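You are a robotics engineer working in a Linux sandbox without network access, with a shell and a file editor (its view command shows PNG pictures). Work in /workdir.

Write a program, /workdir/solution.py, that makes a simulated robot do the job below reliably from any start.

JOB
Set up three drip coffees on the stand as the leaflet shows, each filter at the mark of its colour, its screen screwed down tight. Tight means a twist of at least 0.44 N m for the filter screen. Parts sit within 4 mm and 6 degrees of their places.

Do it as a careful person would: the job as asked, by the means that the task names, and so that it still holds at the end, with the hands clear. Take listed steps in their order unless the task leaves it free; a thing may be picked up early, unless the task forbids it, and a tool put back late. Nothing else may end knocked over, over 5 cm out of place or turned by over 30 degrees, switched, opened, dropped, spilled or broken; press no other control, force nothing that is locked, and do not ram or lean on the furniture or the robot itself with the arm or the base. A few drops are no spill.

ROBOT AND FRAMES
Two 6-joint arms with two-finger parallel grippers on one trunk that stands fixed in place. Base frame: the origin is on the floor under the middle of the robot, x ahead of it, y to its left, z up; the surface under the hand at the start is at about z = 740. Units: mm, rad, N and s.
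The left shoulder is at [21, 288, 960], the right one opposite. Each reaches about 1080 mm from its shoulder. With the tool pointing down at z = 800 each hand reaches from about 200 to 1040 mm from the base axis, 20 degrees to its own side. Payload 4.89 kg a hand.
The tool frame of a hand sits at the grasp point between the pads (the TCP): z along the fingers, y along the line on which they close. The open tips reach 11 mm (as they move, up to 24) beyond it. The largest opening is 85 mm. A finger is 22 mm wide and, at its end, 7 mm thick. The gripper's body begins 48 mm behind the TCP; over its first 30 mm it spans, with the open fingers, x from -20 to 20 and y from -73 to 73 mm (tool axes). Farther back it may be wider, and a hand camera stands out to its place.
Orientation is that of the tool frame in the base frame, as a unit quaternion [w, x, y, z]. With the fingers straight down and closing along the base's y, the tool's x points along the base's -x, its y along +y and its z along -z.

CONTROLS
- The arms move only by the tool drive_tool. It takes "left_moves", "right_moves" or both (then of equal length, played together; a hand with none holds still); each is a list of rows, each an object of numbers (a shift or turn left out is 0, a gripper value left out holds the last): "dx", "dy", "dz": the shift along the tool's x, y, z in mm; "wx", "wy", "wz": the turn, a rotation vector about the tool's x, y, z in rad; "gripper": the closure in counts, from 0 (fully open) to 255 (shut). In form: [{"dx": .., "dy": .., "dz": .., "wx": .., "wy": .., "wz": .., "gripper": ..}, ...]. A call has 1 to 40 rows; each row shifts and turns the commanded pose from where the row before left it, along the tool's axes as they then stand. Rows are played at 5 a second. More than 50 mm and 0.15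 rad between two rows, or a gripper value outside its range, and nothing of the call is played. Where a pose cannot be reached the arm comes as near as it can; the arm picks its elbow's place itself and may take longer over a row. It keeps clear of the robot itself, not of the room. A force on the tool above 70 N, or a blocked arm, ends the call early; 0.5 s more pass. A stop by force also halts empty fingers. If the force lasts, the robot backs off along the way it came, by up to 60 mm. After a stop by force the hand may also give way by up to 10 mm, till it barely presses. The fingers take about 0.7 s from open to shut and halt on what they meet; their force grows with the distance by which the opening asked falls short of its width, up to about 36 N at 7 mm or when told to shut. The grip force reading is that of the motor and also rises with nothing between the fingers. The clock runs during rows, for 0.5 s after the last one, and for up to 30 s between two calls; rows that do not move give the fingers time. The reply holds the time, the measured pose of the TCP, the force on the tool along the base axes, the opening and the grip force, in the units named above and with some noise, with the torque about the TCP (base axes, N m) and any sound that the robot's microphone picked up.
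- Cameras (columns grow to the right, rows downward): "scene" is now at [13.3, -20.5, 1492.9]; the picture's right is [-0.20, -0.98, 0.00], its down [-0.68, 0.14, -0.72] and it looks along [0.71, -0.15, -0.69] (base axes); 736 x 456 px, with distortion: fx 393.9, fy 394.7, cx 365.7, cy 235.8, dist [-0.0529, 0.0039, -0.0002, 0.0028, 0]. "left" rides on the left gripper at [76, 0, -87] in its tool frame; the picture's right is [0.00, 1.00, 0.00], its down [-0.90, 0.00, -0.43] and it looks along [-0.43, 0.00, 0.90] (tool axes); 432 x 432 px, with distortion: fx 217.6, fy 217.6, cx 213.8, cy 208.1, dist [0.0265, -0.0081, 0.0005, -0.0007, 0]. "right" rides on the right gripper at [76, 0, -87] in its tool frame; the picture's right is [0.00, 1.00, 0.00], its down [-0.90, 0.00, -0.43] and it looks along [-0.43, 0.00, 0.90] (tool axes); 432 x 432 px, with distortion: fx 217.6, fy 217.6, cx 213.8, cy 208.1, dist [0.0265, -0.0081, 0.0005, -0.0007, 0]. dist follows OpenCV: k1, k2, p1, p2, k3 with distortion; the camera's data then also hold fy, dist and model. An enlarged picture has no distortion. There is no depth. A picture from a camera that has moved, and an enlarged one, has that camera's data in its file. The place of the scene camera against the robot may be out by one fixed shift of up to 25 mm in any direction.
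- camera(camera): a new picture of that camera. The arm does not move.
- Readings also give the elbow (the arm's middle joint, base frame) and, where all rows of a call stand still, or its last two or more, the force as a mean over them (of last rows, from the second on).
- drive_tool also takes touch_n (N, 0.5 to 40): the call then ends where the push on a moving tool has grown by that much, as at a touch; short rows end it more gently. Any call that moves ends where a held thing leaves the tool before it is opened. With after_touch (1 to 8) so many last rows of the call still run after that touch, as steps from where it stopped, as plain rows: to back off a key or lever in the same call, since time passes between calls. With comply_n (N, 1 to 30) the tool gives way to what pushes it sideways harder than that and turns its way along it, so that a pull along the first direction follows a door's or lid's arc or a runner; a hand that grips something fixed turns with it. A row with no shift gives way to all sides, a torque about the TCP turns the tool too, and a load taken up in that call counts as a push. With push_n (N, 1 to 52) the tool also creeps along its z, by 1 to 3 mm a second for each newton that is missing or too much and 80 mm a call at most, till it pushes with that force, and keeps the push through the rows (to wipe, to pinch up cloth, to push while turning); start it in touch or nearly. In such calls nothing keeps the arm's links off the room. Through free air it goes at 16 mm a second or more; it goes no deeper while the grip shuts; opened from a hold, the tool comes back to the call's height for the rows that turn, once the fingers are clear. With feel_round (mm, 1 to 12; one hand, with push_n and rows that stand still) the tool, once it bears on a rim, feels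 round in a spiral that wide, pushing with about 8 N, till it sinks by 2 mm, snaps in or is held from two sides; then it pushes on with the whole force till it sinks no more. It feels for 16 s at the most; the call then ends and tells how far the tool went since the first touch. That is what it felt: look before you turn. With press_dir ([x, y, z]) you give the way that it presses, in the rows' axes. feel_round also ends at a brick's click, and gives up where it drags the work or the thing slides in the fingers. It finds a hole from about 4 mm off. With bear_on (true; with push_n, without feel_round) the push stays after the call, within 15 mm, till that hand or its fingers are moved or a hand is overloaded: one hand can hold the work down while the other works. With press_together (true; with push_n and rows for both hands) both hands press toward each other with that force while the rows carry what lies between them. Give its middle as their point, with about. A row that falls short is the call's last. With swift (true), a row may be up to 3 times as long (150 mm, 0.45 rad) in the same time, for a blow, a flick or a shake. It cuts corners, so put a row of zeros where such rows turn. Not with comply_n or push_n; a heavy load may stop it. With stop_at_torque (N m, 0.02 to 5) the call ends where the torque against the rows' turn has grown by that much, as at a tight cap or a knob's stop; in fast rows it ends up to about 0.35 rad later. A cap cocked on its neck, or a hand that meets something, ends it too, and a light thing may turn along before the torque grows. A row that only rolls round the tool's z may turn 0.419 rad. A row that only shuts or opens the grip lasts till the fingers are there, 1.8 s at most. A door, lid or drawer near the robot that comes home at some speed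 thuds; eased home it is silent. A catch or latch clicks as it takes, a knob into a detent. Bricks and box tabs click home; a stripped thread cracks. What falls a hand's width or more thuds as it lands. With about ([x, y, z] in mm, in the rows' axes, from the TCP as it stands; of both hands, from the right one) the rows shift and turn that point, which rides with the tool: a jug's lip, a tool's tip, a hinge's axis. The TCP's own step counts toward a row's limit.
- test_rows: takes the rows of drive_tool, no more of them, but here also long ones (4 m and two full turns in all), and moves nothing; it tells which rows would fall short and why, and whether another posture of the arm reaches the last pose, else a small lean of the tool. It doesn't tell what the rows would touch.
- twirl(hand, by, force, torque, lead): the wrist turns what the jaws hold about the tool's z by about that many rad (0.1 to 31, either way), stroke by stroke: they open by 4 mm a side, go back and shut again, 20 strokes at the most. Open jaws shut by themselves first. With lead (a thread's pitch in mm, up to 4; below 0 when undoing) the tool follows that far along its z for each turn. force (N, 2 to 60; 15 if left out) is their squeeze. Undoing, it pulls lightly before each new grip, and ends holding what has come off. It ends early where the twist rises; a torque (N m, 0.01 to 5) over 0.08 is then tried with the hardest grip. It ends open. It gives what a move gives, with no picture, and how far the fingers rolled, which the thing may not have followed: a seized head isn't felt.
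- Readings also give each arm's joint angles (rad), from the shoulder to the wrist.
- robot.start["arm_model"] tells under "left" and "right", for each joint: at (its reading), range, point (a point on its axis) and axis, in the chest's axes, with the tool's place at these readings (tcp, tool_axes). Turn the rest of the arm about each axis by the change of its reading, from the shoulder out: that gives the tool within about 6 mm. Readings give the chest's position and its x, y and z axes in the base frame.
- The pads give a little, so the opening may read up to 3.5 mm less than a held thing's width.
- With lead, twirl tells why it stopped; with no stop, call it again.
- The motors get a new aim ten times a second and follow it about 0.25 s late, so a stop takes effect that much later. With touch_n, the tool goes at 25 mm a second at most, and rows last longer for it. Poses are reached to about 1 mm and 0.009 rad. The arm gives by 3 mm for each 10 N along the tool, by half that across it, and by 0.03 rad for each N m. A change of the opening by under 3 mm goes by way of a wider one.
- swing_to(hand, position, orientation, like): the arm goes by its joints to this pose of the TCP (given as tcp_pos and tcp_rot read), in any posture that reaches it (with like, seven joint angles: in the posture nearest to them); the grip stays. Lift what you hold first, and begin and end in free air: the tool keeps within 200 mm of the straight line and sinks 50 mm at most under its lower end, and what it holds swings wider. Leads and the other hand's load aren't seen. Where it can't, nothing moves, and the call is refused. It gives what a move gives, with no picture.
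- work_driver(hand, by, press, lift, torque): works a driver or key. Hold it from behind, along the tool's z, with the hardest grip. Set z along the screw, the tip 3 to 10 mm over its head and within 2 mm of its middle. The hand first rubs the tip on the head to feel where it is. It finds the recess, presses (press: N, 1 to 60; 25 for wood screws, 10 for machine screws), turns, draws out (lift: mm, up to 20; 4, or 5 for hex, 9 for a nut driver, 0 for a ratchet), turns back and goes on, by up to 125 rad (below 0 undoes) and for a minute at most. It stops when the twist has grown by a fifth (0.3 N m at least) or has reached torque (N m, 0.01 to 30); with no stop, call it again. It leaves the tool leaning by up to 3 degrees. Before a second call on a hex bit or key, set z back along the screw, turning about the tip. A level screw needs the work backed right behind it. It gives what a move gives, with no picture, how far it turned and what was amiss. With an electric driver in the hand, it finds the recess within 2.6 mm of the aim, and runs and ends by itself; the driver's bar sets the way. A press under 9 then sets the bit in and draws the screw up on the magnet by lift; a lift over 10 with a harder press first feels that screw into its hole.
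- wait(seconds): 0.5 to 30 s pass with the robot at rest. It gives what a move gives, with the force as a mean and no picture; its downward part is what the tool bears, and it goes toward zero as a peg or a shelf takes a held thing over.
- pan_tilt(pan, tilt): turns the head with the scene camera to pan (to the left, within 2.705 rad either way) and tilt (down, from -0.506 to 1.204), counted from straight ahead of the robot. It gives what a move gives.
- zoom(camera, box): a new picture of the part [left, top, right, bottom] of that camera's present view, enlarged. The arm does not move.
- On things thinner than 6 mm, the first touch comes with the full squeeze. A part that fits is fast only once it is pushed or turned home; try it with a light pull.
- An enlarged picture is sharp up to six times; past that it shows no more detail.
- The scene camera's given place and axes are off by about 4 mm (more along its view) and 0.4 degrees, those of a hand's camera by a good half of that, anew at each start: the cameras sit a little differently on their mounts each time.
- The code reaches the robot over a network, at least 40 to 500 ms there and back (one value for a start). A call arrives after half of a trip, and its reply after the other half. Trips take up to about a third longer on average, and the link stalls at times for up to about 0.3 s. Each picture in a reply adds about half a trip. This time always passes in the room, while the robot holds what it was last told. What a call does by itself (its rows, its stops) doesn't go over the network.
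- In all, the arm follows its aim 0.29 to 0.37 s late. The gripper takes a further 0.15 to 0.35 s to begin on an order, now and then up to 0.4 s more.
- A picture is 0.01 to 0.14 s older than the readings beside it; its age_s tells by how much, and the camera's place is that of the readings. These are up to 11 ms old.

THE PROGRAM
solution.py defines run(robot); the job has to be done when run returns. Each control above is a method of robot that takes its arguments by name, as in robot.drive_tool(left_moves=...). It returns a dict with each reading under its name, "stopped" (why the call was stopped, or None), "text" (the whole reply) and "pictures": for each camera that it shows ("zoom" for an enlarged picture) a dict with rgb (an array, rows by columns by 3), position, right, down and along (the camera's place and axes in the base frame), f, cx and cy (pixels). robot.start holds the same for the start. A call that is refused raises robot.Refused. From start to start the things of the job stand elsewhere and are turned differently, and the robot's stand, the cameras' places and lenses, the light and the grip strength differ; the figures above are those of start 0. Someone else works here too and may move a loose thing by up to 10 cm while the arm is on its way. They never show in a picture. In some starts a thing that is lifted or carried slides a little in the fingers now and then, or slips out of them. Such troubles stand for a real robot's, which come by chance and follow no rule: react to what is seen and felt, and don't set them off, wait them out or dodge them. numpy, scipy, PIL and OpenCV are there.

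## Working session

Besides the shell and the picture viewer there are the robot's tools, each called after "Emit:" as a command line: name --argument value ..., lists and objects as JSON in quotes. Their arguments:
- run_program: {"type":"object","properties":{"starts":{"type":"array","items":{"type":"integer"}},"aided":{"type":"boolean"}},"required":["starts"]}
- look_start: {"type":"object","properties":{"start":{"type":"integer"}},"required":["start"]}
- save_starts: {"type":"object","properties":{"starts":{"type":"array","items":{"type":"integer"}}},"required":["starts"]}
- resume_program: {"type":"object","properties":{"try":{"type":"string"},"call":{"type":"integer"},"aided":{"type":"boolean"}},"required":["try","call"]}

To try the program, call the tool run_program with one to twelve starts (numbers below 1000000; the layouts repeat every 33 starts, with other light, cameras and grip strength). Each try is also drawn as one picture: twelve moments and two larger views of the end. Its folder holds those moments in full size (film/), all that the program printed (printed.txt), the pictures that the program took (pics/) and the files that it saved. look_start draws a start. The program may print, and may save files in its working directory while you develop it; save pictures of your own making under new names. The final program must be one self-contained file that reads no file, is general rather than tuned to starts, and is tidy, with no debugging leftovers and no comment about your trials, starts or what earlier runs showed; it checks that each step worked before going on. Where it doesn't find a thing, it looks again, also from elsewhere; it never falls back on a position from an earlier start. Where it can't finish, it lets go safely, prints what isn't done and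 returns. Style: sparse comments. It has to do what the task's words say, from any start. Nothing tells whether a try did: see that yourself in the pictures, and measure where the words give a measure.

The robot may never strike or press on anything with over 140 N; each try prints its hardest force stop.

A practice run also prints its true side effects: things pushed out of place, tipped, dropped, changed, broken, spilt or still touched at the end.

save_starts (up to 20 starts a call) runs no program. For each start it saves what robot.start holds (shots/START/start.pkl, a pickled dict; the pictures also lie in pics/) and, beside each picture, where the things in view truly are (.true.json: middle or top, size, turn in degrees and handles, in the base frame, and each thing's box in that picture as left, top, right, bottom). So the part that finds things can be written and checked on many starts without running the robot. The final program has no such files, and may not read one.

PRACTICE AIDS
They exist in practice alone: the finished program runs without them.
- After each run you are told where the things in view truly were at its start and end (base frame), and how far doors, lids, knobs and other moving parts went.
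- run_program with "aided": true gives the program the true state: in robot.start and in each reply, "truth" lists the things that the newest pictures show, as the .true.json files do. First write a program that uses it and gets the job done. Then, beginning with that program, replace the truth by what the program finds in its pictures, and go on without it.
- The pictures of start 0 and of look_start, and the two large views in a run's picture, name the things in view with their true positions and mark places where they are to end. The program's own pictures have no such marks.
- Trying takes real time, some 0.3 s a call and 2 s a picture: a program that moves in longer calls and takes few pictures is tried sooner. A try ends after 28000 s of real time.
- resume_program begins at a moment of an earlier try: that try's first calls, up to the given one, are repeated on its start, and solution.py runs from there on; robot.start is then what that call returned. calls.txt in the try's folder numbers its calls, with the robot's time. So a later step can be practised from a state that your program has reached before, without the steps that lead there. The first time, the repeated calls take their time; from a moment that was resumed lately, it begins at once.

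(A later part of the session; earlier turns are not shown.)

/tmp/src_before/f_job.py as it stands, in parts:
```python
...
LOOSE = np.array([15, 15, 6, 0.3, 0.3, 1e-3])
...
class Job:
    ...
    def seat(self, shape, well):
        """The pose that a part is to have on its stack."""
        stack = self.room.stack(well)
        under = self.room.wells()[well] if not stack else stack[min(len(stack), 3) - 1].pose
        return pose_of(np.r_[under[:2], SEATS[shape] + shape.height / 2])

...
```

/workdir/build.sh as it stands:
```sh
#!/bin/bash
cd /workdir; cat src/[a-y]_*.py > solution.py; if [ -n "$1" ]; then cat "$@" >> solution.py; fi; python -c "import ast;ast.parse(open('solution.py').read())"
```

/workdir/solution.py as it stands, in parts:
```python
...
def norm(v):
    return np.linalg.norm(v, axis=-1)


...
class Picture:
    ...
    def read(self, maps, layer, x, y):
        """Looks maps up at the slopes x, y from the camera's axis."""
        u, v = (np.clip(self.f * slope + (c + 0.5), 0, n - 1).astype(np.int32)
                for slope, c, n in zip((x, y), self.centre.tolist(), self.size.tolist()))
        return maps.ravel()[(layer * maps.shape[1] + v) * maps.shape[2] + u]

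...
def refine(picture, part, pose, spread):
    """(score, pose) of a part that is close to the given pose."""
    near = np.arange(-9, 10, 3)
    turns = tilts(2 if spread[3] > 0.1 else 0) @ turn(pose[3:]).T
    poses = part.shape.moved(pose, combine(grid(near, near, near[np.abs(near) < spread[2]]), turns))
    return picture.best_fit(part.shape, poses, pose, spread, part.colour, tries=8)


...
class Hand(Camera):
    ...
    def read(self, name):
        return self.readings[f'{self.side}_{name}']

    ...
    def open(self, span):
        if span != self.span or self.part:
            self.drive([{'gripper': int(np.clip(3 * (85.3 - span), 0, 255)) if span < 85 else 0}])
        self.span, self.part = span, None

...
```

```bash
cd /workdir && cat src/f_job.py
```

```text
# ---------------------------------------------------------------- the job

SURE = 0.42
CERTAIN = 0.56
VIEW_ROLLS = (None, 1.5, -1.5)
TIPS = np.array([0, 0, 20.0])
PUSH = 62.0
TIGHT, AMPLY_TIGHT = 0.47, 0.6


class Job:
    def __init__(self, robot):
        self.room, self.head = Room(), Head(robot)
        readings = dict(robot.start)
        self.hands = {side: Hand(robot, side, readings) for side in SIDES}
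        self.phantoms, self.twists, self.tried = [], ([], [], []), ([], [], [])
        self.begun, self.stand_moves, self.setbacks = False, 0, 0

    # ---- getting about

    def travel(self, hand, position, rotation, skip=(), alone=True):
        """Goes to a pose by a free way; an empty hand may go by its parking place to unwind its wrist."""
        def route(*start):
            with self.room.minding(arm_balls(other.side, other.position, other.rotation, other.balls())):
                return self.room.route(hand.side, start, (position, rotation), hand.balls(), skip)

        other = next(other for other in self.hands.values() if other is not hand)
        if alone:
            self.park(other)
        path = route(hand.position, hand.rotation)
        if path is None and alone and not hand.part and route(PARKED[hand.side], tool(np.pi)):
            self.park(hand)
            path = route(hand.position, hand.rotation)
        if path is None:
            raise NoWay(f'no free way for the {hand.side} hand')
        if stopped := hand.follow(*path):
            raise Trouble(stopped)
        if norm(hand.position - position) > 4 or norm(turn_vector(rotation @ hand.rotation.T)) > 0.02:
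            hand.glide(position, rotation)
        if norm(hand.position - position) > 8:
            raise Trouble(f'the {hand.side} hand did not get there')

    def park(self, hand):
        place = PARKED[hand.side]
        if norm(hand.position - place) < 15:
            return
        if self.room.table is None:
            return hand.glide(place, tool(np.pi), 40)
        for _ in range(4):
            with suppress(NoWay):
                return self.travel(hand, place, tool(np.pi), alone=False)
            if hand.position[2] < 1050:
                hand.glide(hand.position + 60 * UP - 30 * hand.rotation[:, 2])
        hand.swing_home()

    def go_and_look(self, point, distance, roll=None, sides=SIDES):
        """Brings the handier hand's camera to look at a point; gives that hand, or None."""
        rotations = np.concatenate([tool(HEADINGS, lean) for lean in LEANS[:6]])
        positions = point - rotations @ (CAMERA + distance * CAMERA_AXES[:, 2])
        views = []
        for side in sides:
            spare, rolls, gap = self.room.judge(side, positions, rotations, self.hands[side].balls())
            costs = strain(spare, rolls, gap - 15) + 6 * np.repeat(LEANS[:6], len(HEADINGS))
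            if roll is not None:
                costs += 8 * np.abs(rolls - roll)
            views += [(costs[i], side, i) for i in np.argsort(costs)[:12] if costs[i] < NEVER]
        for _, side, i in sorted(views):
            with suppress(NoWay):
                self.travel(self.hands[side], positions[i], rotations[i])
                return self.hands[side]
        return None

    # ---- seeing

    def survey(self):
        """Finds the stand, the furniture and the loose parts with the head camera."""
        for hand in self.hands.values():
            self.park(hand)
        room, (wide, *thirds) = self.room, self.head.overview()
        xs, ys, height = np.arange(560, 1100, 8), np.arange(-700, 500, 8), TABLE + 12
        for picture in thirds[1], thirds[0], thirds[2]:
            score, stand = find_rigid(picture, STAND, xs, ys[picture.shows(grid([830], ys, [height]), 30)], height,
                                      np.arange(0, 360, 5), 6.0, FLAT + (0, 0, 15 * (room.stand is None), 0, 0, 0))
            if score > SURE:
                break
        if room.stand is None:
            if score < SURE:
                raise Trouble('the stand is not to be seen')
            self.head.correct((height - stand[2]) * UP)
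            room.stand = np.r_[stand[:2], height, stand[3:]]
            self.read_marks(picture)
            room.table = find_rigid(wide, TABLE_TOP, np.arange(500, 760, 6), np.arange(-350, 150, 6), TABLE,
                                    np.arange(-6, 7, 1.5), 6.0)[1]
        elif score > SURE and norm(room.wells(stand) - room.wells()).max() > 8:
            room.move_stand(stand)
        room.leaflet = find_rigid(wide, LEAFLET, np.arange(850, 1250, 10), np.arange(-500, 300, 10), TABLE,
                                  np.arange(-42, 43, 3), 8.0)[1]
        boards = [find_rigid(wide, BOARD, xs, room.table[1] + side * np.arange(80, 480, 8), TABLE + 4,
                             np.arange(-45, 46, 3), 7.0) for side in (1, -1)]
        room.boards = [pose for score, pose in boards if score > 0.3]
        self.note_parts(thirds, room.table[:2] + (340, 0), 800)
        if self.begun:
            self.hunt(self.head, thirds, room.table[:2] + (340, 0), 800)

    def read_marks(self, picture):
        stand = self.room.stand
        u, v = np.int32(picture.project(stand[:3] + np.array(MARKS) @ spin(stand[5]).T) + 0.5).T
        shares = picture.paints[:len(COLOURS), v, u].mean(1).T
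        self.room.marks = [COLOURS[i] for i in linear_sum_assignment(-shares)[1]]

    def missing(self):
        """(shape, colour) of each part that has no known place."""
        wanted = [(shape, colour if shape in TINTED else 'tint') for shape in STEPS for colour in COLOURS]
        for part in self.room.parts + [hand.part for hand in self.hands.values() if hand.part]:
            wanted.remove(part.kind)
        return wanted

    def note_parts(self, pictures, centre, radius):
        """Looks for parts that stand round a point of the table, and brings their places up to date."""
        room = self.room
        area = room.area(4, centre, radius)
        area = area[room.off_stand(area) > 5]
        near = [part for part in room.loose() if part.resting and norm(part.pose[:2] - centre) < radius + 110]
        new = [] if self.begun else self.missing()
        wanted = [part.kind for part in near] + new
        sights = [(score, Part(*kind, pose)) for picture in pictures for kind in dict.fromkeys(wanted)
                  for score, pose in find_parts(picture, *kind, area) if score > SURE]
        seen, others = [], [part for part in room.parts if part not in near]
        for _, part in sorted(sights, key=lambda sight: -sight[0]):
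            if part.kind in wanted and not any(part.overlaps(other) for other in seen + others):
                wanted.remove(part.kind)
                seen.append(part)
        for kind in dict.fromkeys(part.kind for part in seen):
            known, found = ([part for part in parts if part.kind == kind] for parts in (near, seen))
            cost = np.array([[min(norm(part.pose[:2] - other.pose[:2]), 300) for other in known]
                             + [130] * new.count(kind) for part in found])
            for i, j in zip(*linear_sum_assignment(cost)):
                if j >= len(known):
                    room.parts.append(found[i])
                elif cost[i, j] < 130:
                    known[j].pose = found[i].pose

    def locate(self, camera, kind, pose):
        """(score, pose) of a part that lies any way up near a pose, from a closer look."""
        picture = camera.close_up(kind[0], pose, 30)
        return best_of(find_fallen(picture, *kind, self.room.supports(4, pose[:2], 36), 1, 10))

    def hunt(self, camera, pictures, centre, radius):
        """Looks for missing parts that may lie any way up, also on the stand."""
        room = self.room
        supports = room.supports(6, centre, radius)
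        fingers = np.concatenate([place_balls(hand.balls()[hand.balls()[:, 3] < 10], hand.position, hand.rotation)
                                  for hand in self.hands.values()])
        for kind in self.missing():
            def rate(score, pose):
                if (pose is None or camera.hidden(pose[:3], fingers)
                        or any(Part(*kind, pose).overlaps(other) for other in room.parts)):
                    return -1
                return score - 0.15 * sum(norm(pose[:3] - spot) < 25 for spot in self.phantoms)

            leads = [lead for picture in pictures for lead in find_fallen(picture, *kind, supports, 12, 2)]
            leads = [lead for lead in sorted(leads, key=lambda lead: -rate(*lead))[:5] if rate(*lead) > 0.2]
            score, pose = best_of((rate(*sight), sight[1]) for sight in
                                  (self.locate(camera, kind, pose) for _, pose in leads))
            if score > max(SURE, CERTAIN - 0.05 * (self.setbacks - 1)):
                room.parts.append(Part(*kind, pose))
                self.adopt(room.parts[-1])

    def adopt(self, part):
        """A part that has come down right on its seat counts as set."""
        for well in self.room.open_wells(part):
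            seat = self.room.seat(part.shape, well)
            if norm(part.pose[:3] - seat[:3]) < 14 and norm(part.pose[3:]) < 0.3 and self.setbacks < 4:
                part.pose, part.well = seat, well

    def search(self):
        """Looks over the table with the hand cameras for parts that the head does not see."""
        room = self.room
        for point in [room.stand[:3], *(room.table[:3] + grid([150, 430], [-420, -140, 140, 420], [20]))]:
            hand = self.go_and_look(point, 340) if self.missing() else None
            if hand:
                pictures = [hand.picture(point, 230)]
                self.note_parts(pictures, point[:2], 230)
                if self.begun:
                    self.hunt(hand, pictures, point[:2], 230)

    def calibrate(self):
        """Each hand looks at the stand from several sides; that also shows how far off the head camera is."""
        room, stands = self.room, []
        for hand in self.hands.values():
            pictures = []
            for roll, distance in ((0, 330), (1.3, 230), (2.6, 330), (-1.5, 260)):
                if self.go_and_look(room.stand[:3], distance, roll, [hand.side]):
                    pictures.append(hand.picture(room.stand[:3], 165))
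            hand.mount, stand = calibrate(pictures, room.stand)
            stands.append(stand)
        stand = np.r_[np.mean(stands, 0)[:5], stands[0][5]]
        shift = stand[:3] - room.stand[:3]
        self.head.correct(shift)
        room.stand = stand
        for pose in [room.table, room.leaflet] + room.boards + [part.pose for part in room.parts]:
            pose[:3] += shift

    def confirm(self, hand, part):
        """Measures a loose part from close by, and forgets it if it is not there."""
        picture = hand.close_up(part.shape, part.pose)
        score, pose = refine(picture, part, part.pose, LOOSE)
        level, upright = refine(picture, part, pose_of(pose[:3]), LEVEL)
        if level > score - 0.02 and not part.fallen:
            score, pose = level, upright
        if score < CERTAIN:
            other, elsewhere = self.locate(hand, part.kind, part.pose)
            score, pose = best_of([(score, pose), (other - 0.06, elsewhere)])
        if score < SURE:
            self.room.parts.remove(part)
            self.phantoms.append(part.pose[:3])
            raise Trouble(f'the {part} is not where it was')
        part.pose = pose

    def look_again(self, part):
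        """Checks a loose part to which there seems to be no way, after each setback from another side."""
        hand = self.go_and_look(part.pose[:3], 200, VIEW_ROLLS[self.setbacks % 3])
        if hand:
            self.confirm(hand, part)

    def seated(self, hand, part, leeway):
        """Tells whether a part of a stack is seen level on its seat, and notes just where."""
        filled = part.shape is CUP and len(self.room.stack(part.well)) > 3
        model, seat = Part(CUP_WITH_SCREEN, part.colour, part.pose) if filled else part, part.pose
        picture = hand.close_up(part.shape, seat)
        level, upright = refine(picture, model, seat, STANDING)
        if level < max(0.25, refine(picture, model, seat, LOOSE)[0] - 0.12) or norm(upright[:2] - seat[:2]) > leeway:
            return False
        part.pose = pose_of(np.r_[upright[:2], seat[2]])
        return True

    def review(self):
        """Looks at the top of each stack. A part that sits right from none of three sides is taken for loose."""
        room = self.room
        for top in [stack[-1] for stack in map(room.stack, range(3)) if stack and stack[-1].shape is not SCREEN]:
            doubts = 0
            for roll in VIEW_ROLLS:
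                hand = self.go_and_look(top.pose[:3], 200, roll)
                if hand and self.seated(hand, top, 4):
                    break
                doubts += bool(hand)
            if doubts == 3:
                top.well = None
                self.confirm(hand, top)
                raise Trouble(f'the {top} does not sit right')

    def sight_stand(self, hand, x, reach, colour='tint'):
        """Measures the stand by the piece of it that is near a place along its length."""
        stand = self.room.stand
        picture = hand.picture(stand[:3] + spin(stand[5]) @ (x, 0, 12), reach + 25)
        near = np.arange(-12, 13, 3)
        poses = stand + grid(near, near, [0], [0], [0], [-0.04, 0, 0.04])
        score, pose = picture.best_fit(STAND.piece(x, reach), poses, stand, SHIFTED, colour)
        if score < 0.3:
            raise Trouble('the stand is not where it was')
        moved = norm(self.room.wells(pose) - self.room.wells()).max() > 3
        self.room.move_stand(pose if moved else (pose + 2 * stand) / 3)

    # ---- taking and setting down

    def pick(self, hand, part, grip, heading):
        """Takes a part and lifts it. Gives False if a closer look calls for another plan."""
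        room = self.room
        planned, rotation = grip.taking(part.pose, heading)
        hand.open(grip.opening)
        self.travel(hand, planned - BACK * rotation[:, 2], rotation)
        if part.resting:
            self.note_parts([hand.picture(part.pose[:3], 170)], part.pose[:2], 150)
        if norm(grip.taking(part.pose, heading)[0] - planned) > 30:
            return False
        self.confirm(hand, part)
        position, rotation = grip.taking(part.pose, heading)
        stops = position - np.outer((0, BACK / 2, BACK), rotation[:, 2])
        spare, _, gap = room.judge(hand.side, stops, np.array([rotation] * 3), hand_balls(grip.opening), [part])
        if spare.min() < 2 or gap.min() < 2 or norm(stops[-1] - hand.position) > 45:
            return False
        above = position - grip.approach * rotation[:, 2]
        hand.glide(above, rotation)
        if grip.opening - grip.width < 10:
            hand.aim(np.zeros(3), above)
        if hand.feel(hand.position + (position - above), 4) or not hand.close(grip.width):
            hand.open(grip.opening)
< truncated lines 290-407 >
...which it may have to go on."""
        take, options = self.costs(part, part.pose, False), [(NEVER, [], None)]
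        for rank, spot in enumerate(free_spots(self.room, part, near)):
            first = self.plans(part, take, self.costs(part, spot, True))
            second = self.plans(part, self.costs(part, spot, False), onward) if first and onward else [(0,)]
            if first and second:
                options.append((first[0][0] + second[0][0] + 0.2 * rank, first, spot))
        return min(options, key=lambda option: option[0])

    def make_way(self, point, works):
        """Moves aside a loose part near the point, without which the thing to be done works; tells if there is one."""
        room = self.room
        near = sorted(room.loose(), key=lambda part: norm(part.pose[:2] - point))
        for skip in [[part] for part in near[:6]] + [near[:count] for count in range(2, len(near) + 1)]:
            for part in skip if works(skip) else ():
                aside = room.table[:2] + (170, np.copysign(380, part.pose[1] - room.stand[1]))
                _, plans, spot = self.detour(part, aside)
                if plans:
                    self.carry(part, plans, spot)
                    return True
        return False

    def uncover(self, part, pose, setting, seat=()):
        """Clears the way for taking a part, or for setting it down."""
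        def works(skip):
            return part not in skip and self.least(self.costs(part, pose, setting, [*seat, *skip])) < NEVER

        if not self.make_way(pose[:2], works):
            self.look_again(part)
            raise Trouble(f'there is no room or reach to move the {part}')

    def put_right(self, part):
        """Stands a part that has fallen over, or lies on the stand, on a free spot."""
        near = self.room.table[0] + 130, part.pose[1]
        _, plans, spot = self.detour(part, near)
        if plans:
            return self.carry(part, plans, spot)
        self.look_again(part)
        if self.least(self.costs(part, part.pose, False)) >= NEVER:
            self.uncover(part, part.pose, False)
        elif not self.detour(part, near)[1]:
            raise Trouble(f'the {part} cannot be stood up')

    def add_one(self, shape):
        """Brings one more part of this shape to its stack, or at least nearer to it."""
        room = self.room
        pairs = [(part, well) for part in room.loose() if part.shape is shape for well in room.open_wells(part)]
        if not pairs:
            raise Trouble(f'a {shape.name} is missing')
        takes = {part: self.costs(part, part.pose, False) for part in dict(pairs)}
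        seats = [room.stack(well)[2:3] + room.stack(well)[-1:] for well in range(3)]
        gives = {well: self.costs(part, room.seat(shape, well), True, seats[well])
                 for well, part in {well: part for part, well in pairs}.items()}

        def rank(option):
            """Far wells come first, so that no hand has to reach over a finished one."""
            plans, part, well = option
            if not plans:
                return NEVER + self.least(takes[part])
            return plans[0][0] - norm(room.wells()[well, :2] - ARM_BASE[:2] * (1, SIDES[plans[0][1]])) / 15

        plans, part, well = min(((self.plans(part, takes[part], gives[well]), part, well) for part, well in pairs),
                                key=rank)
        direct = plans[0][0] if plans else NEVER
        if direct > 20 or self.setbacks > 3:
            cost, first, spot = self.detour(part, (room.table[0] + 70, room.stand[1]), gives[well])
            if first and (cost + 2 < direct or self.setbacks > 3):
                return self.carry(part, first, spot)
        if plans:
            self.carry(part, plans, room.seat(shape, well), well)
        elif self.least(gives[well]) < NEVER:
            self.uncover(part, part.pose, False)
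        else:
            self.uncover(part, room.seat(shape, well), True, seats[well])

    # ---- the stand

    def bring_stand(self):
        """Shifts the empty stand, by the web between two wells, to where both hands can work on every well."""
        room = self.room
        for limit in (15, 19, 26):
            goal = stand_move(room, limit)
            if goal is not None:
                break
            if self.make_way(room.stand[:2], lambda skip: stand_move(room, limit, skip) is not None):
                return
        else:
            raise Trouble('there is no room to work on the stand')
        self.stand_moves += 1

        def web(stand, x, rise):
            return stand[:3] + spin(stand[5]) @ (x, 8, 21.5 + rise)

        options = []
        for side, x, quarter in product(SIDES, (-47, 47), (-np.pi / 2, np.pi / 2)):
            stops = [(web(pose, x, rise), tool(pose[5] + quarter))
                     for pose in (room.stand, goal) for rise in (16, BACK)]
            spare, roll, gap = room.judge(side, *map(np.array, zip(*stops)), hand_balls(62))
            options.append((strain(spare, roll, gap).max() + NEVER * (np.ptp(roll) > 2), side, x, quarter))
        cost, side, x, quarter = min(options)
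        if cost >= NEVER:
            raise Trouble('the stand cannot be taken')
        hand = self.hands[side]
        hand.open(62)
        self.travel(hand, web(room.stand, x, BACK), tool(room.stand[5] + quarter))
        self.sight_stand(hand, x, 100)
        hand.glide(web(room.stand, x, 16), tool(room.stand[5] + quarter))
        if not hand.feel(hand.position - 16 * UP) and hand.close(43):
            hand.glide(hand.position + 5 * UP)
            hand.move(np.r_[web(goal, x, 0)[:2], hand.position[2]], tool(goal[5] + quarter), step=4, touch_n=8)
            hand.feel(hand.position - 10 * UP, 8)
            angle = np.arctan2(hand.rotation[1, 0], hand.rotation[0, 0]) - quarter
            room.stand = np.r_[(hand.position - spin(angle) @ (x, 8, 0))[:2], room.stand[2:5], angle]
        hand.open(62)
        hand.glide(hand.position + (BACK + 30) * UP)
        self.sight_stand(hand, x, 100)

    # ---- screwing

    def tighten(self, well):
        """One hand holds the cup while the other screws the screen down."""
        room = self.room

        def works(skip):
            other = screwing_plan(room, well, skip, self.tried[well])
            return other is not None and (plan is None or other[0] < plan[0] - 15)

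        plan = screwing_plan(room, well, (), self.tried[well])
        if (plan is None or plan[0] > 50) and self.make_way(room.wells()[well, :2], works):
            return
        if plan is None:
            raise Trouble('there is no room to screw the screen down')
        _, turner, holder, (position, rotation), stroke, deep = plan
        turner, holder, ahead = self.hands[turner], self.hands[holder], rotation[:, 2]
        cup, screen = room.stack(well)[2:]
        self.tried[well].append(ahead)
        turner.open(26)
        self.travel(turner, np.r_[cup.pose[:2], KNOB_HEIGHT + 20], tool(stroke[0]), [screen])
        holder.open(70)
        self.travel(holder, position - BACK * ahead, rotation, alone=False)
        try:
            holder.glide(position - 45 * ahead, rotation)
            holder.aim(np.zeros(3), position, ahead)
            if holder.feel(position, 5) or norm(holder.position - position) > 5:
                raise Trouble(f'the {holder.side} arm does not get to the {cup}')
            if not holder.close(56):
                raise Trouble(f'the fingers missed the {cup}')
            across = unit(holder.rotation[:2, 1])
            centre = cup.pose[:2] + ((holder.position[:2] - cup.pose[:2]) @ across) * across
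            self.run_down(turner, centre, stroke, deep)
            self.twists[well].append(self.wrench(turner))
            screen.pose[2] = SEATS[SCREEN] - THREAD + SCREEN.height / 2
        finally:
            turner.ease()
            turner.open(19)
            turner.move(np.r_[turner.position[:2], KNOB_HEIGHT + 20], step=12)
            holder.open(70)
            holder.back_off()
            self.park(holder)
        self.recentre(turner, well, deep)

    def recentre(self, hand, well, heading):
        """The seats have play. Two crosswise grips on the knob bring the cup back over the middle of its well."""
        place = np.r_[self.room.wells()[well, :2], KNOB_HEIGHT + 1]
        hand.open(30)
        hand.glide(place + 12 * UP, tool(heading - 1.4))
        if not hand.feel(place):
            for angle in (heading - 1.4, heading):
                hand.glide(place, tool(angle))
                hand.aim(TIPS, place)
                hand.close(16)
                hand.open(30)
            for part in self.room.stack(well)[2:]:
                part.pose[:2] = place[:2]
        hand.glide(place + 19 * UP)

    def run_down(self, hand, centre, stroke, deep):
        """Turns the knob stroke by stroke until it resists, and ends with the fingertips on the screen's disc."""
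        def heading():
            angle = np.arctan2(hand.rotation[1, 0], hand.rotation[0, 0]) - stroke.mean()
            return stroke.mean() + (angle + np.pi) % (2 * np.pi) - np.pi

        def roll_to(goal):
            rows = int(abs(goal - heading()) / 0.4) + 1
            if reason := hand.drive([{'wz': (heading() - goal) / rows}] * rows):
                raise Trouble(reason)

        turned, stalls, count = 0.0, 0, int((stroke[0] - stroke[1]) / 0.2)
        while turned < 32 and stalls < 5:
            roll_to(stroke[0])
            hand.glide(np.r_[centre, KNOB_HEIGHT - min(1 + turned / 3.5, THREAD)], tool(stroke[0]), 8)
            hand.aim(TIPS, np.r_[centre, 0])
            if not hand.close(16):
                raise Trouble('the fingers missed the knob')
            stopped = hand.drive([{'dz': 0.5}] + [{'wz': 0.2, 'dz': 0.057}] * count, stop_at_torque=0.15)
            turned += stroke[0] - heading()
            hand.open(19 if stopped else 24)
            if stopped:
                roll_to(deep)
                hand.aim(TIPS, np.r_[centre, 0])
                hand.feel(np.r_[hand.position[:2], DISC_HEIGHT - 4], 6)
                if hand.position[2] < DISC_HEIGHT + (4 if stalls and turned > 16 else 1.8):
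                    return
                hand.glide(np.r_[hand.position[:2], KNOB_HEIGHT - 2], step=10)
                stalls += 1
        raise Trouble('the screen does not screw down')

    @staticmethod
    def wrench(hand):
        """Tightens the screen and gives the twist reached. The knob alone slips, so the tips bear on the disc too."""
        start, rotation, best = hand.position, hand.rotation, 0.0
        for attempt in range(4):
            if attempt:
                hand.glide(hand.position + 3 * UP)
                hand.glide(start + 3 * UP, rotation)
                hand.feel(start - 3 * UP, 6)
            if not hand.close(16):
                raise Trouble('the fingers missed the knob')
            twists = [0.0, 0.0]
            for row in range(25):
                lack = PUSH - hand.push()
                if best > AMPLY_TIGHT or hand.drive([{'dz': min(0.22 * lack, 7), 'wz': 0.06 * (row > 2)}]):
                    break
                twists.append(hand.read('wrist_torque')[2])
                best = max(best, np.mean(twists[-3:]))
            hand.ease()
            hand.open(19)
            if best > AMPLY_TIGHT - 0.045 * (attempt + 1):
                break
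        return best

    # ---- the whole

    def advance(self):
        """Takes the next step; tells whether there was one."""
        room = self.room
        depths = [len(room.stack(well)) for well in range(3)]
        strays = [part for part in room.loose() if part.fallen or room.off_stand(part.pose) < 0]
        unscrewed = [well for well, twists in enumerate(self.twists)
                     if depths[well] == 4 and max(twists, default=0) < TIGHT and len(twists) < 3]
        if strays:
            self.put_right(max(strays, key=lambda part: part.pose[2]))
        elif not any(depths) and self.stand_moves < 3 and not workable(room, room.stand, 19):
            self.bring_stand()
        elif unscrewed:
            self.tighten(unscrewed[0])
        elif min(depths) < len(STEPS):
            self.add_one(STEPS[min(depths)])
        else:
            return False
        return True

    def set_aside(self, hand):
        """Puts what a hand still holds on a free spot, or failing that straight down."""
        part, options = hand.part, []
        roll = posture(hand.side, hand.position, hand.rotation)[1]
        for spot in free_spots(self.room, part, hand.position[:2]):
            cost, rolls = grip_costs(self.room, hand.side, [hand.grip], spot, [], True)
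            cost = cost[0] + np.abs(rolls[0] - roll)
            options.append((cost.min(), HEADINGS[np.argmin(cost)], spot))
        for cost, heading, spot in sorted(options, key=lambda option: option[0]):
            if cost < NEVER:
                with suppress(NoWay):
                    return self.place(hand, heading, spot)
        hand.feel(np.r_[hand.position[:2], TABLE])
        hand.open(hand.grip.opening)
        hand.back_off()

    def empty_hands(self):
        for hand in self.hands.values():
            if hand.part and hand.holds():
                self.set_aside(hand)
            elif hand.part:
                hand.open(hand.grip.opening)

    def look_round(self):
        self.survey()
        if not self.begun:
            self.calibrate()
        self.search()
        self.begun = True
        self.review()

    def work(self):
        mishaps, upset = 0, True
        for _ in range(120):
            try:
                if upset:
                    self.empty_hands()
                    self.look_round()
                    upset = False
                if not self.advance():
                    return self.review()
                self.setbacks = 0
            except Exception as trouble:
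                print('Trouble:', trouble)
                mishaps, self.setbacks, upset = mishaps + 1, self.setbacks + 1, True
                if mishaps > 16 or self.setbacks > 6:
                    break
        print('Giving up.')

    def leave(self):
        for _ in range(2):
            try:
                self.empty_hands()
                for hand in self.hands.values():
                    self.park(hand)
                return
            except Exception as trouble:
                print('Trouble:', trouble)

    def report(self):
        for well, twists in enumerate(self.twists):
            twist = max(twists, default=0)
            undone = [shape.name for shape in STEPS[len(self.room.stack(well)):]]
            if twist < TIGHT:
                undone.append('screwing the screen tight')
            if undone:
                print(f'Not done at well {well + 1}:', ', '.join(undone))
            else:
                print(f'Well {well + 1} is set up, its screen tightened with {twist:.2f} N m.')


def run(robot):
    job = Job(robot)
    job.work()
    job.leave()
    job.report()
```

```bash
cd /workdir && cat src/c_vision.py
```

```text
# ---------------------------------------------------------------- vision

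class Picture:
    """An enlarged picture, ready for matching: edges by direction, and how much each pixel shows each paint."""
    BINS, FINE = 12, 5

    def __init__(self, shot, mount=np.zeros(6)):
        self.given = np.array(shot['position']), np.stack([shot['right'], shot['down'], shot['along']], 1)
        self.f, self.centre = float(shot['f']), np.array([shot['cx'], shot['cy']])
        self.size = np.array(shot['rgb'].shape[1::-1])
        self.remount(mount)
        rgb = cv2.GaussianBlur(np.asarray(shot['rgb'], np.float32), (0, 0), 0.9)
        self.find_edges(rgb)
        self.find_paints(rgb)

    def remount(self, mount):
        eye, axes = self.given
        self.eye, self.axes = eye + axes @ mount[:3], axes @ turn(mount[3:])

    def find_edges(self, rgb):
        gx, gy = (cv2.Sobel(rgb, cv2.CV_32F, *order) / 8 for order in ((1, 0), (0, 1)))
        channel = np.argmax(gx ** 2 + gy ** 2, -1)[..., None]
        gx, gy = (np.take_along_axis(g, channel, -1)[..., 0] for g in (gx, gy))
        strength = np.hypot(gx, gy)
        floor = max(1.5, 2.2 * np.percentile(strength, 30))
        edges = cv2.Canny(np.int16(50 * gx), np.int16(50 * gy), 50 * floor, 90 * floor, L2gradient=True)
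        edges[0, 0] = 255
        v, u = np.nonzero(edges)
        heading = np.arctan2(gy[v, u], gx[v, u])
        self.gaps = np.empty((self.BINS,) + edges.shape, np.uint8)
        for k, gap in enumerate(self.gaps):
            along = np.cos(2 * heading - 2 * np.pi * k / self.BINS) > 0.8
            blank = np.ones(edges.shape, np.uint8)
            blank[v[along], u[along]] = 0
            gap[:] = self.FINE * np.minimum(cv2.distanceTransform(blank, cv2.DIST_L2, 5), 255 // self.FINE)
        self.gaps[:, [0, -1]] = self.gaps[:, :, [0, -1]] = 255
        self.edges = np.stack([u, v], 1).astype(float)
        self.tree = cKDTree(self.signature(self.edges, heading))

    @staticmethod
    def signature(pixels, heading):
        return np.c_[pixels, 5 * np.cos(2 * heading), 5 * np.sin(2 * heading)]

    def find_paints(self, rgb):
        r, g, b = np.moveaxis(rgb + 4, -1, 0)
        top = np.maximum(np.maximum(r, g), b)
        vivid = 1 - np.minimum(np.minimum(r, g), b) / top
        light = np.clip(max(np.percentile(top[::4, ::4], 99.5) / 220, np.median(g[::4, ::4]) / 110), 0.6, 1)
        maps = {'red': ramp(1 - np.maximum(g, b) / r, 0.4, 0.6),
                'gold': ramp(1 - b / g, 0.42, 0.58) * ramp(g / r, 0.52, 0.62) * ramp(g / r, 1.05, 0.95),
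                'blue': ramp(1 - r / b, 0.3, 0.5) * ramp(g / b, 0.95, 0.8),
                'dark': ramp(top, 150, 100) * ramp(vivid, 0.65, 0.45),
                'milk': ramp(np.minimum(r, g) / light, 120, 175) * ramp(vivid, 0.36, 0.26) * ramp(b / g, 1.04, 0.97),
                'steel': ramp(vivid, 0.45, 0.2),
                'wood': ramp(g / r, 0.86, 0.76) * ramp(g / r, 0.42, 0.52) * ramp(b / g, 1.1, 1.0),
                'bamboo': ramp(vivid, 0.25, 0.35) * ramp(g / r, 0.66, 0.73) * ramp(g / r, 0.97, 0.9),
                'paper': ramp(top, 140, 190) * ramp(vivid, 0.28, 0.18)}
        maps['tint'] = np.max([maps[c] for c in COLOURS], 0)
        self.paints = np.stack([np.uint8(255 * maps[p]) for p in PAINTS])
        self.paints[:, [0, -1]] = self.paints[:, :, [0, -1]] = 0

    def project(self, points):
        local = (points - self.eye) @ self.axes
        return self.centre + self.f * local[..., :2] / np.maximum(local[..., 2:], 1)

    def scale(self, points):
        """Pixels to a millimetre."""
        return self.f / np.maximum((points - self.eye) @ self.axes[:, 2], 1)

    def shows(self, points, border=0):
        pixels = self.project(points)
        return ((pixels > border) & (pixels < self.size - 1 - border)).all(-1)

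    def read(self, maps, layer, x, y):
        """Looks maps up at the slopes x, y from the camera's axis."""
        u, v = (np.clip(self.f * slope + (c + 0.5), 0, n - 1).astype(np.int32)
                for slope, c, n in zip((x, y), self.centre.tolist(), self.size.tolist()))
        return maps.ravel()[(layer * maps.shape[1] + v) * maps.shape[2] + u]

    def batches(self, shape, poses):
        """For like poses: their numbers, middles and axes as the camera sees them, and the model's outline."""
        for group, frames, outline in shape.views(self.eye, poses):
            middles = np.float32((poses[group, :3] - self.eye) @ self.axes).T[..., None]
            frames = np.float32(self.axes.T @ frames).transpose(1, 0, 2)
            for i in range(0, len(group), 400):
                yield group[i:i + 400], middles[:, i:i + 400], frames[:, i:i + 400], outline

    def paint_match(self, shape, poses, colour='tint'):
        match = np.zeros(len(poses))
        for batch, middle, frames, (_, _, spots, paints) in self.batches(shape, poses):
            layer = np.where(paints == PAINTS.index('tint'), PAINTS.index(colour), paints)
            x, y, z = middle + frames @ np.float32(spots.T)
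            match[batch] = self.read(self.paints, layer, x / z, y / z).sum(1) / (255 * max(1, len(spots)))
        return match

    def edge_match(self, shape, poses, slack):
        match = np.zeros(len(poses))
        for batch, middle, frames, (points, tangents, _, _) in self.batches(shape, poses):
            (x, y, z), (dx, dy, dz) = middle + frames @ np.float32(points.T), frames @ np.float32(tangents.T)
            x, y = x / z, y / z
            layer = np.rint(np.arctan2(dx - x * dz, y * dz - dy) * (self.BINS / np.pi)).astype(np.int32)
            gap = self.read(self.gaps, layer % self.BINS, x, y) / (self.FINE * (1.2 + slack * self.f / middle[2]))
            match[batch] = np.maximum(0, 1 - gap * gap).mean(1)
        return match

    def pull(self, points, tangents, slack):
        """The picture's edges nearest to a model's: their places, normals and weights."""
        pixels = self.project(points)
        along = self.project(points + 0.1 * tangents) - pixels
        heading = np.arctan2(along[:, 0], -along[:, 1])
        gap, nearest = self.tree.query(self.signature(pixels, heading))
        weight = 1 / (1 + (gap / (1.2 + slack * self.scale(points))) ** 2) ** 2
        return self.edges[nearest], np.stack([np.cos(heading), np.sin(heading)], 1), weight

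    def fit(self, shape, pose, prior, spread, slacks):
        """Slides a model onto the edges. spread is how far each figure of the pose may be from the prior."""
        for slack in slacks:
            _, (frame,), (points, tangents, _, _) = next(shape.views(self.eye, pose[None]))
            arms = points @ frame.T
            targets, normals, weight = self.pull(pose[:3] + arms, tangents @ frame.T, slack)
            pixels = self.project(pose[:3] + arms)
            slope = np.stack([dot(self.project(pose[:3] + arms + 0.01 * e) - pixels, normals) / 0.01
                              for e in np.eye(3)], 1)
            slope = np.c_[slope, np.cross(arms, slope)]
            weighted = slope.T * weight / 4
            pull = weighted @ dot(targets - pixels, normals) - shape.offset(pose, prior) / spread ** 2
            pose = shape.moved(pose, np.linalg.solve(weighted @ slope + np.diag(spread ** -2), pull))
        return pose

    def best_fit(self, shape, poses, prior, spread, colour='tint', tries=5, slack=3.0):
        """Fits from the most likely of the poses, then from around the best; gives its score and pose."""
        def rate(poses, slack):
            return self.edge_match(shape, poses, slack) - 0.012 * norm(shape.offset(poses, prior) / spread) ** 2

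        rng = np.random.default_rng(0)
        jitter = np.minimum(spread, np.sqrt(tries) * np.repeat([1, 1.2 / shape.radius], 3))
        fits = []
        for _ in range(2):
            order = np.argsort(-rate(poses, slack))[:tries]
            fits += [self.fit(shape, poses[i], prior, spread, np.geomspace(0.8 * slack, 0.3, 6)) for i in order]
            scores = rate(np.array(fits), 0.5)
            best = fits[np.argmax(scores)]
            poses, slack = shape.moved(best, jitter * rng.normal(size=(300 * tries, 6))), 1.0
        return scores.max() * np.sqrt(self.paint_match(shape, best[None], colour)[0]), best


def best_of(sights):
    return max(sights, key=lambda sight: sight[0], default=(0.0, None))


def tilts(most):
    """Tilts about a sixth of a radian apart."""
    return np.concatenate([np.zeros((1, 3))] + [ring(0.17 * k, 0, 6 * k) for k in range(1, most + 1)])


def combine(places, turns):
    return np.c_[np.repeat(places, len(turns), 0), np.tile(turns, (len(places), 1))]


def peaks(poses, scores, apart, count):
    """Groups of good poses, best first, that lie apart from each other."""
    order = np.argsort(-scores)[:4000]
    for _ in range(count):
        if not len(order):
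            return
        near = norm(poses[order, :2] - poses[order[0], :2]) < apart
        yield poses[order[near][:40]]
        order = order[~near]


# How far a pose may be from what is expected, in mm and rad.
STANDING = np.array([6, 6, 0.7, 0.01, 0.01, 0.01])
LEVEL = np.array([6, 6, 4, 0.01, 0.01, 0.01])
SNUG = np.array([3, 3, 3, 0.08, 0.08, 0.08])
LOOSE = np.array([15, 15, 6, 0.3, 0.3, 0.3])
RESTING = np.array([50, 50, 3, 0.25, 0.25, 0.25])
ANYHOW = np.array([50, 50, 6, 1.0, 1.0, 1.0])
SHIFTED = np.array([15, 15, 1e-2, 1e-5, 1e-5, 0.06])
FLAT = np.array([50, 50, 1e-2, 1e-5, 1e-5, 1.0])
EVERY_WAY = np.concatenate([ring(np.sin(a), np.cos(a), max(1, round(18 * np.sin(a))))
                            for a in np.radians([1, 22, 45, 68, 90, 111, 132, 155, 178])])


def refine(picture, part, pose, spread):
    """(score, pose) of a part that is close to the given pose."""
    near = np.arange(-9, 10, 3)
    turns = tilts(2 if spread[3] > 0.1 else 0) @ turn(pose[3:]).T
    poses = part.shape.moved(pose, combine(grid(near, near, near[np.abs(near) < spread[2]]), turns))
    return picture.best_fit(part.shape, poses, pose, spread, part.colour, tries=8)


def find_held(picture, part, pose, pinch, across):
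    """(score, pose) of a part between the pads. It is likelier to have stayed than to have slid or turned there."""
    shape, slide = part.shape, np.stack([unit(np.cross(across, UP)), UP])
    near = np.arange(-2, 3)
    stayed = picture.best_fit(shape, shape.moved(pose, grid(near, near, near, [0], [0], [0])), pose, SNUG,
                              part.colour, slack=1.5)
    turns = np.outer(np.arange(-1.1, 1.15, 0.1), across)
    slides = grid(*[np.arange(-12, 13, 2)] * 2) @ slide
    poses = np.concatenate([pose_of(pinch + apply(r, pose[:3] - pinch) + slides, r @ axis_of(pose))
                            for r in turn(turns)])
    scores = picture.edge_match(shape, poses, 1.5) * np.sqrt(picture.paint_match(shape, poses, part.colour))
    slid = [picture.best_fit(shape, group, group[0], SNUG, part.colour, tries=2, slack=1.5)
            for group in peaks(poses, scores, 4, 4)]
    return best_of([stayed] + [(score - 0.05, pose) for score, pose in slid])


def find_parts(picture, shape, colour, area):
    """(score, pose) of likely parts of one kind that stand on the given points of the table."""
    places = np.c_[area, np.full(len(area), TABLE + 5 + shape.height / 2)]
    places = places[picture.shows(places, 0.7 * shape.radius * picture.scale(places)[:, None])]
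    upright = combine(places, tilts(0))
    paint = picture.paint_match(shape, upright, colour)
    upright, paint = upright[paint > 0.35], paint[paint > 0.35]
    rough = np.sqrt(paint) * picture.edge_match(shape, upright, 4.0)
    poses = combine(upright[np.argsort(-rough)[:500], :3], tilts(2))
    scores = picture.edge_match(shape, poses, 2.5) * np.sqrt(picture.paint_match(shape, poses, colour))
    return [picture.best_fit(shape, group, group[0] * (1, 1, 1, 0, 0, 0), RESTING, colour, tries=2)
            for group in peaks(poses[scores > 0.4], scores[scores > 0.4], 25, 3 if shape in TINTED else 6)]


def find_fallen(picture, shape, colour, supports, count, tries):
    """(score, pose) of likely parts of one kind that lie any way up over the given points."""
    supports, rated = supports[picture.shows(supports + 20 * UP)], []
    for axis in EVERY_WAY:
        tilt = np.arccos(axis[2])
        poses = pose_of(supports + UP * shape.depth(tilt), axis)
        paint = picture.paint_match(shape, poses, colour)
        poses, paint = poses[paint > 0.25], paint[paint > 0.25]
        scores = np.sqrt(paint) * picture.edge_match(shape, poses, 4.0) - 0.1 * shape.unrest(tilt)
        best = np.argsort(-scores)[:200]
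        rated.append((poses[best], scores[best]))
    fits = (picture.best_fit(shape, group, group[0], ANYHOW, colour, tries, slack=4.0)
            for group in peaks(*join(rated), 25, count))
    return [(score - 0.2 * shape.unrest(norm(pose[3:])), pose) for score, pose in fits]


def find_rigid(picture, shape, xs, ys, z, degrees, slack, spread=FLAT):
    """(score, pose) of the likeliest place of a stand, board, leaflet or table."""
    poses = combine(grid(xs, ys, [z]), grid([0], [0], np.radians(degrees)))
    paint = picture.paint_match(shape, poses)
    poses, paint = poses[np.argsort(-paint)[:15000]], np.sort(paint)[::-1][:15000]
    return best_of(picture.best_fit(shape, group, group[0], spread, tries=3, slack=slack)
                   for group in peaks(poses, paint * picture.edge_match(shape, poses, slack), 4 * slack, 5))


def calibrate(pictures, stand):
    """How a hand's camera sits on its mount, and the stand's pose, from views of the stand."""
    points, tangents = STAND.outline[:2]
    matches = []
    for picture in pictures:
        near = np.arange(-45, 46, 5)
        score, pose = find_rigid(picture, STAND, stand[0] + near, stand[1] + near, stand[2],
                                 np.degrees(stand[5]) + np.arange(-4, 5, 2), 5.0, FLAT + (0, 0, 4, 0, 0, 0))
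        if score > 0.35:
            stand = np.r_[pose[:2], stand[2:5], pose[5]]
            axes = spin(pose[5])
            matches.append((picture, picture.pull(pose[:3] + points @ axes.T, tangents @ axes.T, 0.6)))
    if len(matches) < 2:
        raise Trouble('the hand camera does not see the stand')

    def misses(x):
        out = [x[:6] / (3, 3, 4, 0.005, 0.005, 0.005)]
        for picture, (targets, normals, weight) in matches:
            picture.remount(x[:6])
            pixels = picture.project((x[6], x[7], stand[2]) + points @ spin(x[8]).T)
            out.append(np.sqrt(weight) * dot(targets - pixels, normals))
        return np.concatenate(out)

    x = least_squares(misses, np.r_[np.zeros(6), stand[[0, 1, 5]]], loss='soft_l1', x_scale='jac').x
    return x[:6], np.r_[x[6:8], stand[2:5], x[8]]
```

```bash
cd /workdir && sed -n 286,410p src/f_job.py; grep -h "NOT SEATED" -B2 runs/03[0-9]_*/log.txt runs/02[0-9]_*/log.txt 2>/dev/null | cut -c1-170 | head -70
```

```text
        if grip.opening - grip.width < 10:
            hand.aim(np.zeros(3), above)
        if hand.feel(hand.position + (position - above), 4) or not hand.close(grip.width):
            hand.open(grip.opening)
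            hand.back_off()
            raise Trouble(f'the fingers missed the {part}')
        room.parts.remove(part)
        middle = (part.pose[:3] - hand.position) @ hand.rotation
        hand.part, hand.grip = part, grip
        hand.held = middle * (1, 0, 1), unit(axis_of(part.pose) @ hand.rotation * (1, 0, 1))
        hand.glide(hand.position + 30 * UP, step=12)
        hand.check_hold()
        return True

    @staticmethod
    def inspect(hand):
        """Sees how the part sits in the fingers. One that has turned there has to be set down and taken anew."""
        part, position, rotation = hand.part, hand.position, hand.rotation
        expected = pose_of(position + rotation @ hand.held[0], rotation @ hand.held[1])
        pinch = position + (tip_length(hand.span) - 7) * rotation[:, 2]
        score, pose = find_held(hand.close_up(part.shape, expected), part, expected, pinch, rotation[:, 1])
        if score > 0.35:
            hand.held = (pose[:3] - position) @ rotation, axis_of(pose) @ rotation
        middle, axis = hand.held
        lean = np.arctan2(axis[0], -axis[2])
        if abs(lean - hand.grip.lean) > 0.25:
            hand.grip = Grip(part.shape, lean, True, middle)
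            raise Trouble(f'the {part} has turned in the fingers')

    def lower(self, hand, target, rim, leeway):
        """Brings the held part's foot level down on a target, past a rim so high above it; tells if it got there."""
        self.inspect(hand)
        foot, rotation = hand.foot(), swing(hand.rotation @ hand.held[1], UP) @ hand.rotation

        def height():
            return (hand.position + hand.rotation @ foot - target)[2]

        start = target + (rim + 3) * UP - rotation @ foot
        hand.glide(start, rotation, 12)
        hand.aim(foot, target)
        touched = rim > 8 and hand.feel(hand.position + (8.5 - height()) * UP)
        if not touched:
            hand.aim(foot, target)
            touched = hand.feel(hand.position - (height() + leeway + 3) * UP, 3, step=1.6)
        hand.check_hold()
        if touched and height() < leeway:
            return True
        hand.glide(start + 10 * UP, step=12)
        return False

    def place(self, hand, heading, goal, well=None):
        """Sets the held part down at a pose: on a well's stack, or on a free spot."""
        room, part, grip = self.room, hand.part, hand.grip
        position, rotation = grip.setting(goal, heading)
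        self.travel(hand, position + spin(heading) @ grip.lookout, rotation)
        if not grip.broad:
            self.inspect(hand)
        stack = [] if well is None else room.stack(well)
        if well is None:
            self.note_parts([hand.picture(goal[:3], 150)], goal[:2], 130)
            if any(norm(other.pose[:2] - goal[:2]) < other.shape.radius + part.shape.radius + 10
                   for other in room.parts):
                raise Trouble('the free spot is taken')
        elif not stack:
            self.sight_stand(hand, WELLS[well, 0], 70, room.marks[well])
        elif not self.seated(hand, stack[:3][-1], 9) and not self.setbacks:
            raise Trouble(f'the seat of the {part} is not where it was')
        goal = goal if well is None else room.seat(part.shape, well)
        target = goal[:3] - part.shape.height / 2 * UP
        tops = [under.pose[2] + under.shape.height / 2 for under in stack]
        rim = 3 if well is None else max(tops + [TABLE + 24]) - target[2]
        self.travel(hand, grip.setting(goal, heading)[0] + (rim + 15) * UP, rotation)
        if grip.broad:
            hand.feel(hand.position - 30 * UP, 3)
        elif not any(self.lower(hand, target + nudge, rim, 9 if well is None else 1.8)
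                     for nudge in np.r_[np.zeros((2, 3)), ring(1.0, 0, 4)]):
            raise Trouble(f'the {part} does not go home')
        if well is not None and part.shape is not SCREEN:
            # Each seat has about a millimetre of play; it is used to keep the stack over its well.
            off = (room.wells()[well] - target) * (1, 1, 0)
            hand.aim(hand.foot(), target + off / max(norm(off), 1))
        part.pose, part.well = goal.copy(), well
        room.parts.append(part)
        hand.open(min(85, hand.span + 10))
        hand.back_off()
        if well is None:
            self.confirm(hand, part)
        elif part.shape is not SCREEN and not self.seated(hand, part, 3.5):
            raise Trouble(f'the {part} may not sit right')

    def carry(self, part, plans, goal, well=None):
        """Follows the first of the (cost, side, grip, heading, heading) plans that has a free way."""
        first = self.setbacks // 2 * 3 % len(plans)
        for _, side, grip, take, give in plans[first:] + plans[:first]:
            (p0, r0), (p1, r1) = grip.taking(part.pose, take), grip.setting(goal, give)
            if self.room.route(side, (p0 + 30 * UP, r0), (p1 + spin(give) @ grip.lookout, r1), grip.balls, [part]):
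                try:
                    taken = self.pick(self.hands[side], part, grip, take)
                except NoWay:
                    continue
                if taken:
                    self.place(self.hands[side], give, goal, well)
                return
        self.look_again(part)
        raise Trouble(f'no free way for the {part}')

    def costs(self, part, pose, setting, skip=()):
        choices = grips(part.shape, part.fallen)
        return {side: grip_costs(self.room, side, choices, pose, [part, *skip], setting) for side in SIDES}

    @staticmethod
    def least(costs):
        return min(cost.min() for cost, _ in costs.values())

    @staticmethod
    def plans(part, take, give):
        return sorted(((cost, side, *rest) for side in SIDES
                       for cost, *rest in transfers(grips(part.shape, part.fallen), take[side], give[side])),
                      key=lambda plan: plan[0])

    def detour(self, part, near, onward=None):
        """(cost, plans, spot) for moving a part to a free spot, from which it may have to go on."""
        take, options = self.costs(part, part.pose, False), [(NEVER, [], None)]
        for rank, spot in enumerate(free_spots(self.room, part, near)):
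            first = self.plans(part, take, self.costs(part, spot, True))
  #749 refine STANDING cup 0.73 [ 832.1 -119.7  852.2] moved [-0.8  0.   0.2] tilt 0.2 truth d=[0.1 0.3 0.2] tilt 0
  #749 refine LOOSE cup 0.87 [ 832.1 -119.8  852.1] moved [-0.8  0.   0.1] tilt 0.3 truth d=[0.1 0.2 0.1] tilt 0
  NOT SEATED
--
  #718 refine STANDING gold lid 0.80 [ 788.9 -123.5  889. ] moved [3.8 0.4 0. ] tilt 0.2 truth d=[-0.1 -0.5  0. ] tilt 0
  #718 refine LOOSE gold lid 0.81 [ 789.  -123.4  889.3] moved [3.9 0.5 0.3] tilt 0.4 truth d=[ 0.  -0.4  0.3] tilt 0
  NOT SEATED
--
  #729 refine STANDING gold lid 0.76 [ 789.2 -122.6  888.9] moved [ 4.1  1.3 -0.1] tilt 0.6 truth d=[ 0.2  0.4 -0.1] tilt 0
  #729 refine LOOSE gold lid 0.79 [ 789.2 -122.7  888.8] moved [ 4.1  1.3 -0.2] tilt 1.3 truth d=[ 0.2  0.3 -0.2] tilt 0
  NOT SEATED
  #731 refine STANDING gold lid 0.79 [ 789.2 -123.6  888.5] moved [ 4.   0.4 -0.5] tilt 0.2 truth d=[ 0.2 -0.6 -0.5] tilt 0
  #731 refine LOOSE gold lid 0.82 [ 789.2 -123.9  888.1] moved [ 4.1  0.1 -0.9] tilt 0.2 truth d=[ 0.2 -0.9 -0.9] tilt 0
  NOT SEATED
```

```bash
cd /workdir && python - <<'E'
p='src/f_job.py'
s=open(p).read()
a="""        if level < max(0.25, refine(picture, model, seat, LOOSE)[0] - 0.12) or norm(upright[:2] - seat[:2]) > leeway:
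            return False
"""
b="""        score, free = refine(picture, model, seat, LOOSE)
        askew = score > level + 0.12 and (norm(free[3:]) > 0.02 or norm(free[:3] - upright[:3]) > 1)
        if askew or level < 0.25 or norm(upright[:2] - seat[:2]) > leeway:
            return False
"""
assert s.count(a)==1
open(p,'w').write(s.replace(a,b))
E
./build.sh && rm -rf src_037 && cp -r src src_037 && cp solution.py cand_037.py && wc solution.py && grep -n "truth\|open(['\"]\|pickle\|import " solution.py; python -m pyflakes solution.py 2>/dev/null
```

```text
 1865 11073 92550 solution.py
2:from contextlib import contextmanager, suppress
3:from copy import copy
4:from functools import lru_cache
5:from itertools import product
7:import cv2
8:import numpy as np
9:from scipy.optimize import least_squares, linear_sum_assignment
10:from scipy.spatial import cKDTree
11:from scipy.spatial.transform import Rotation
```

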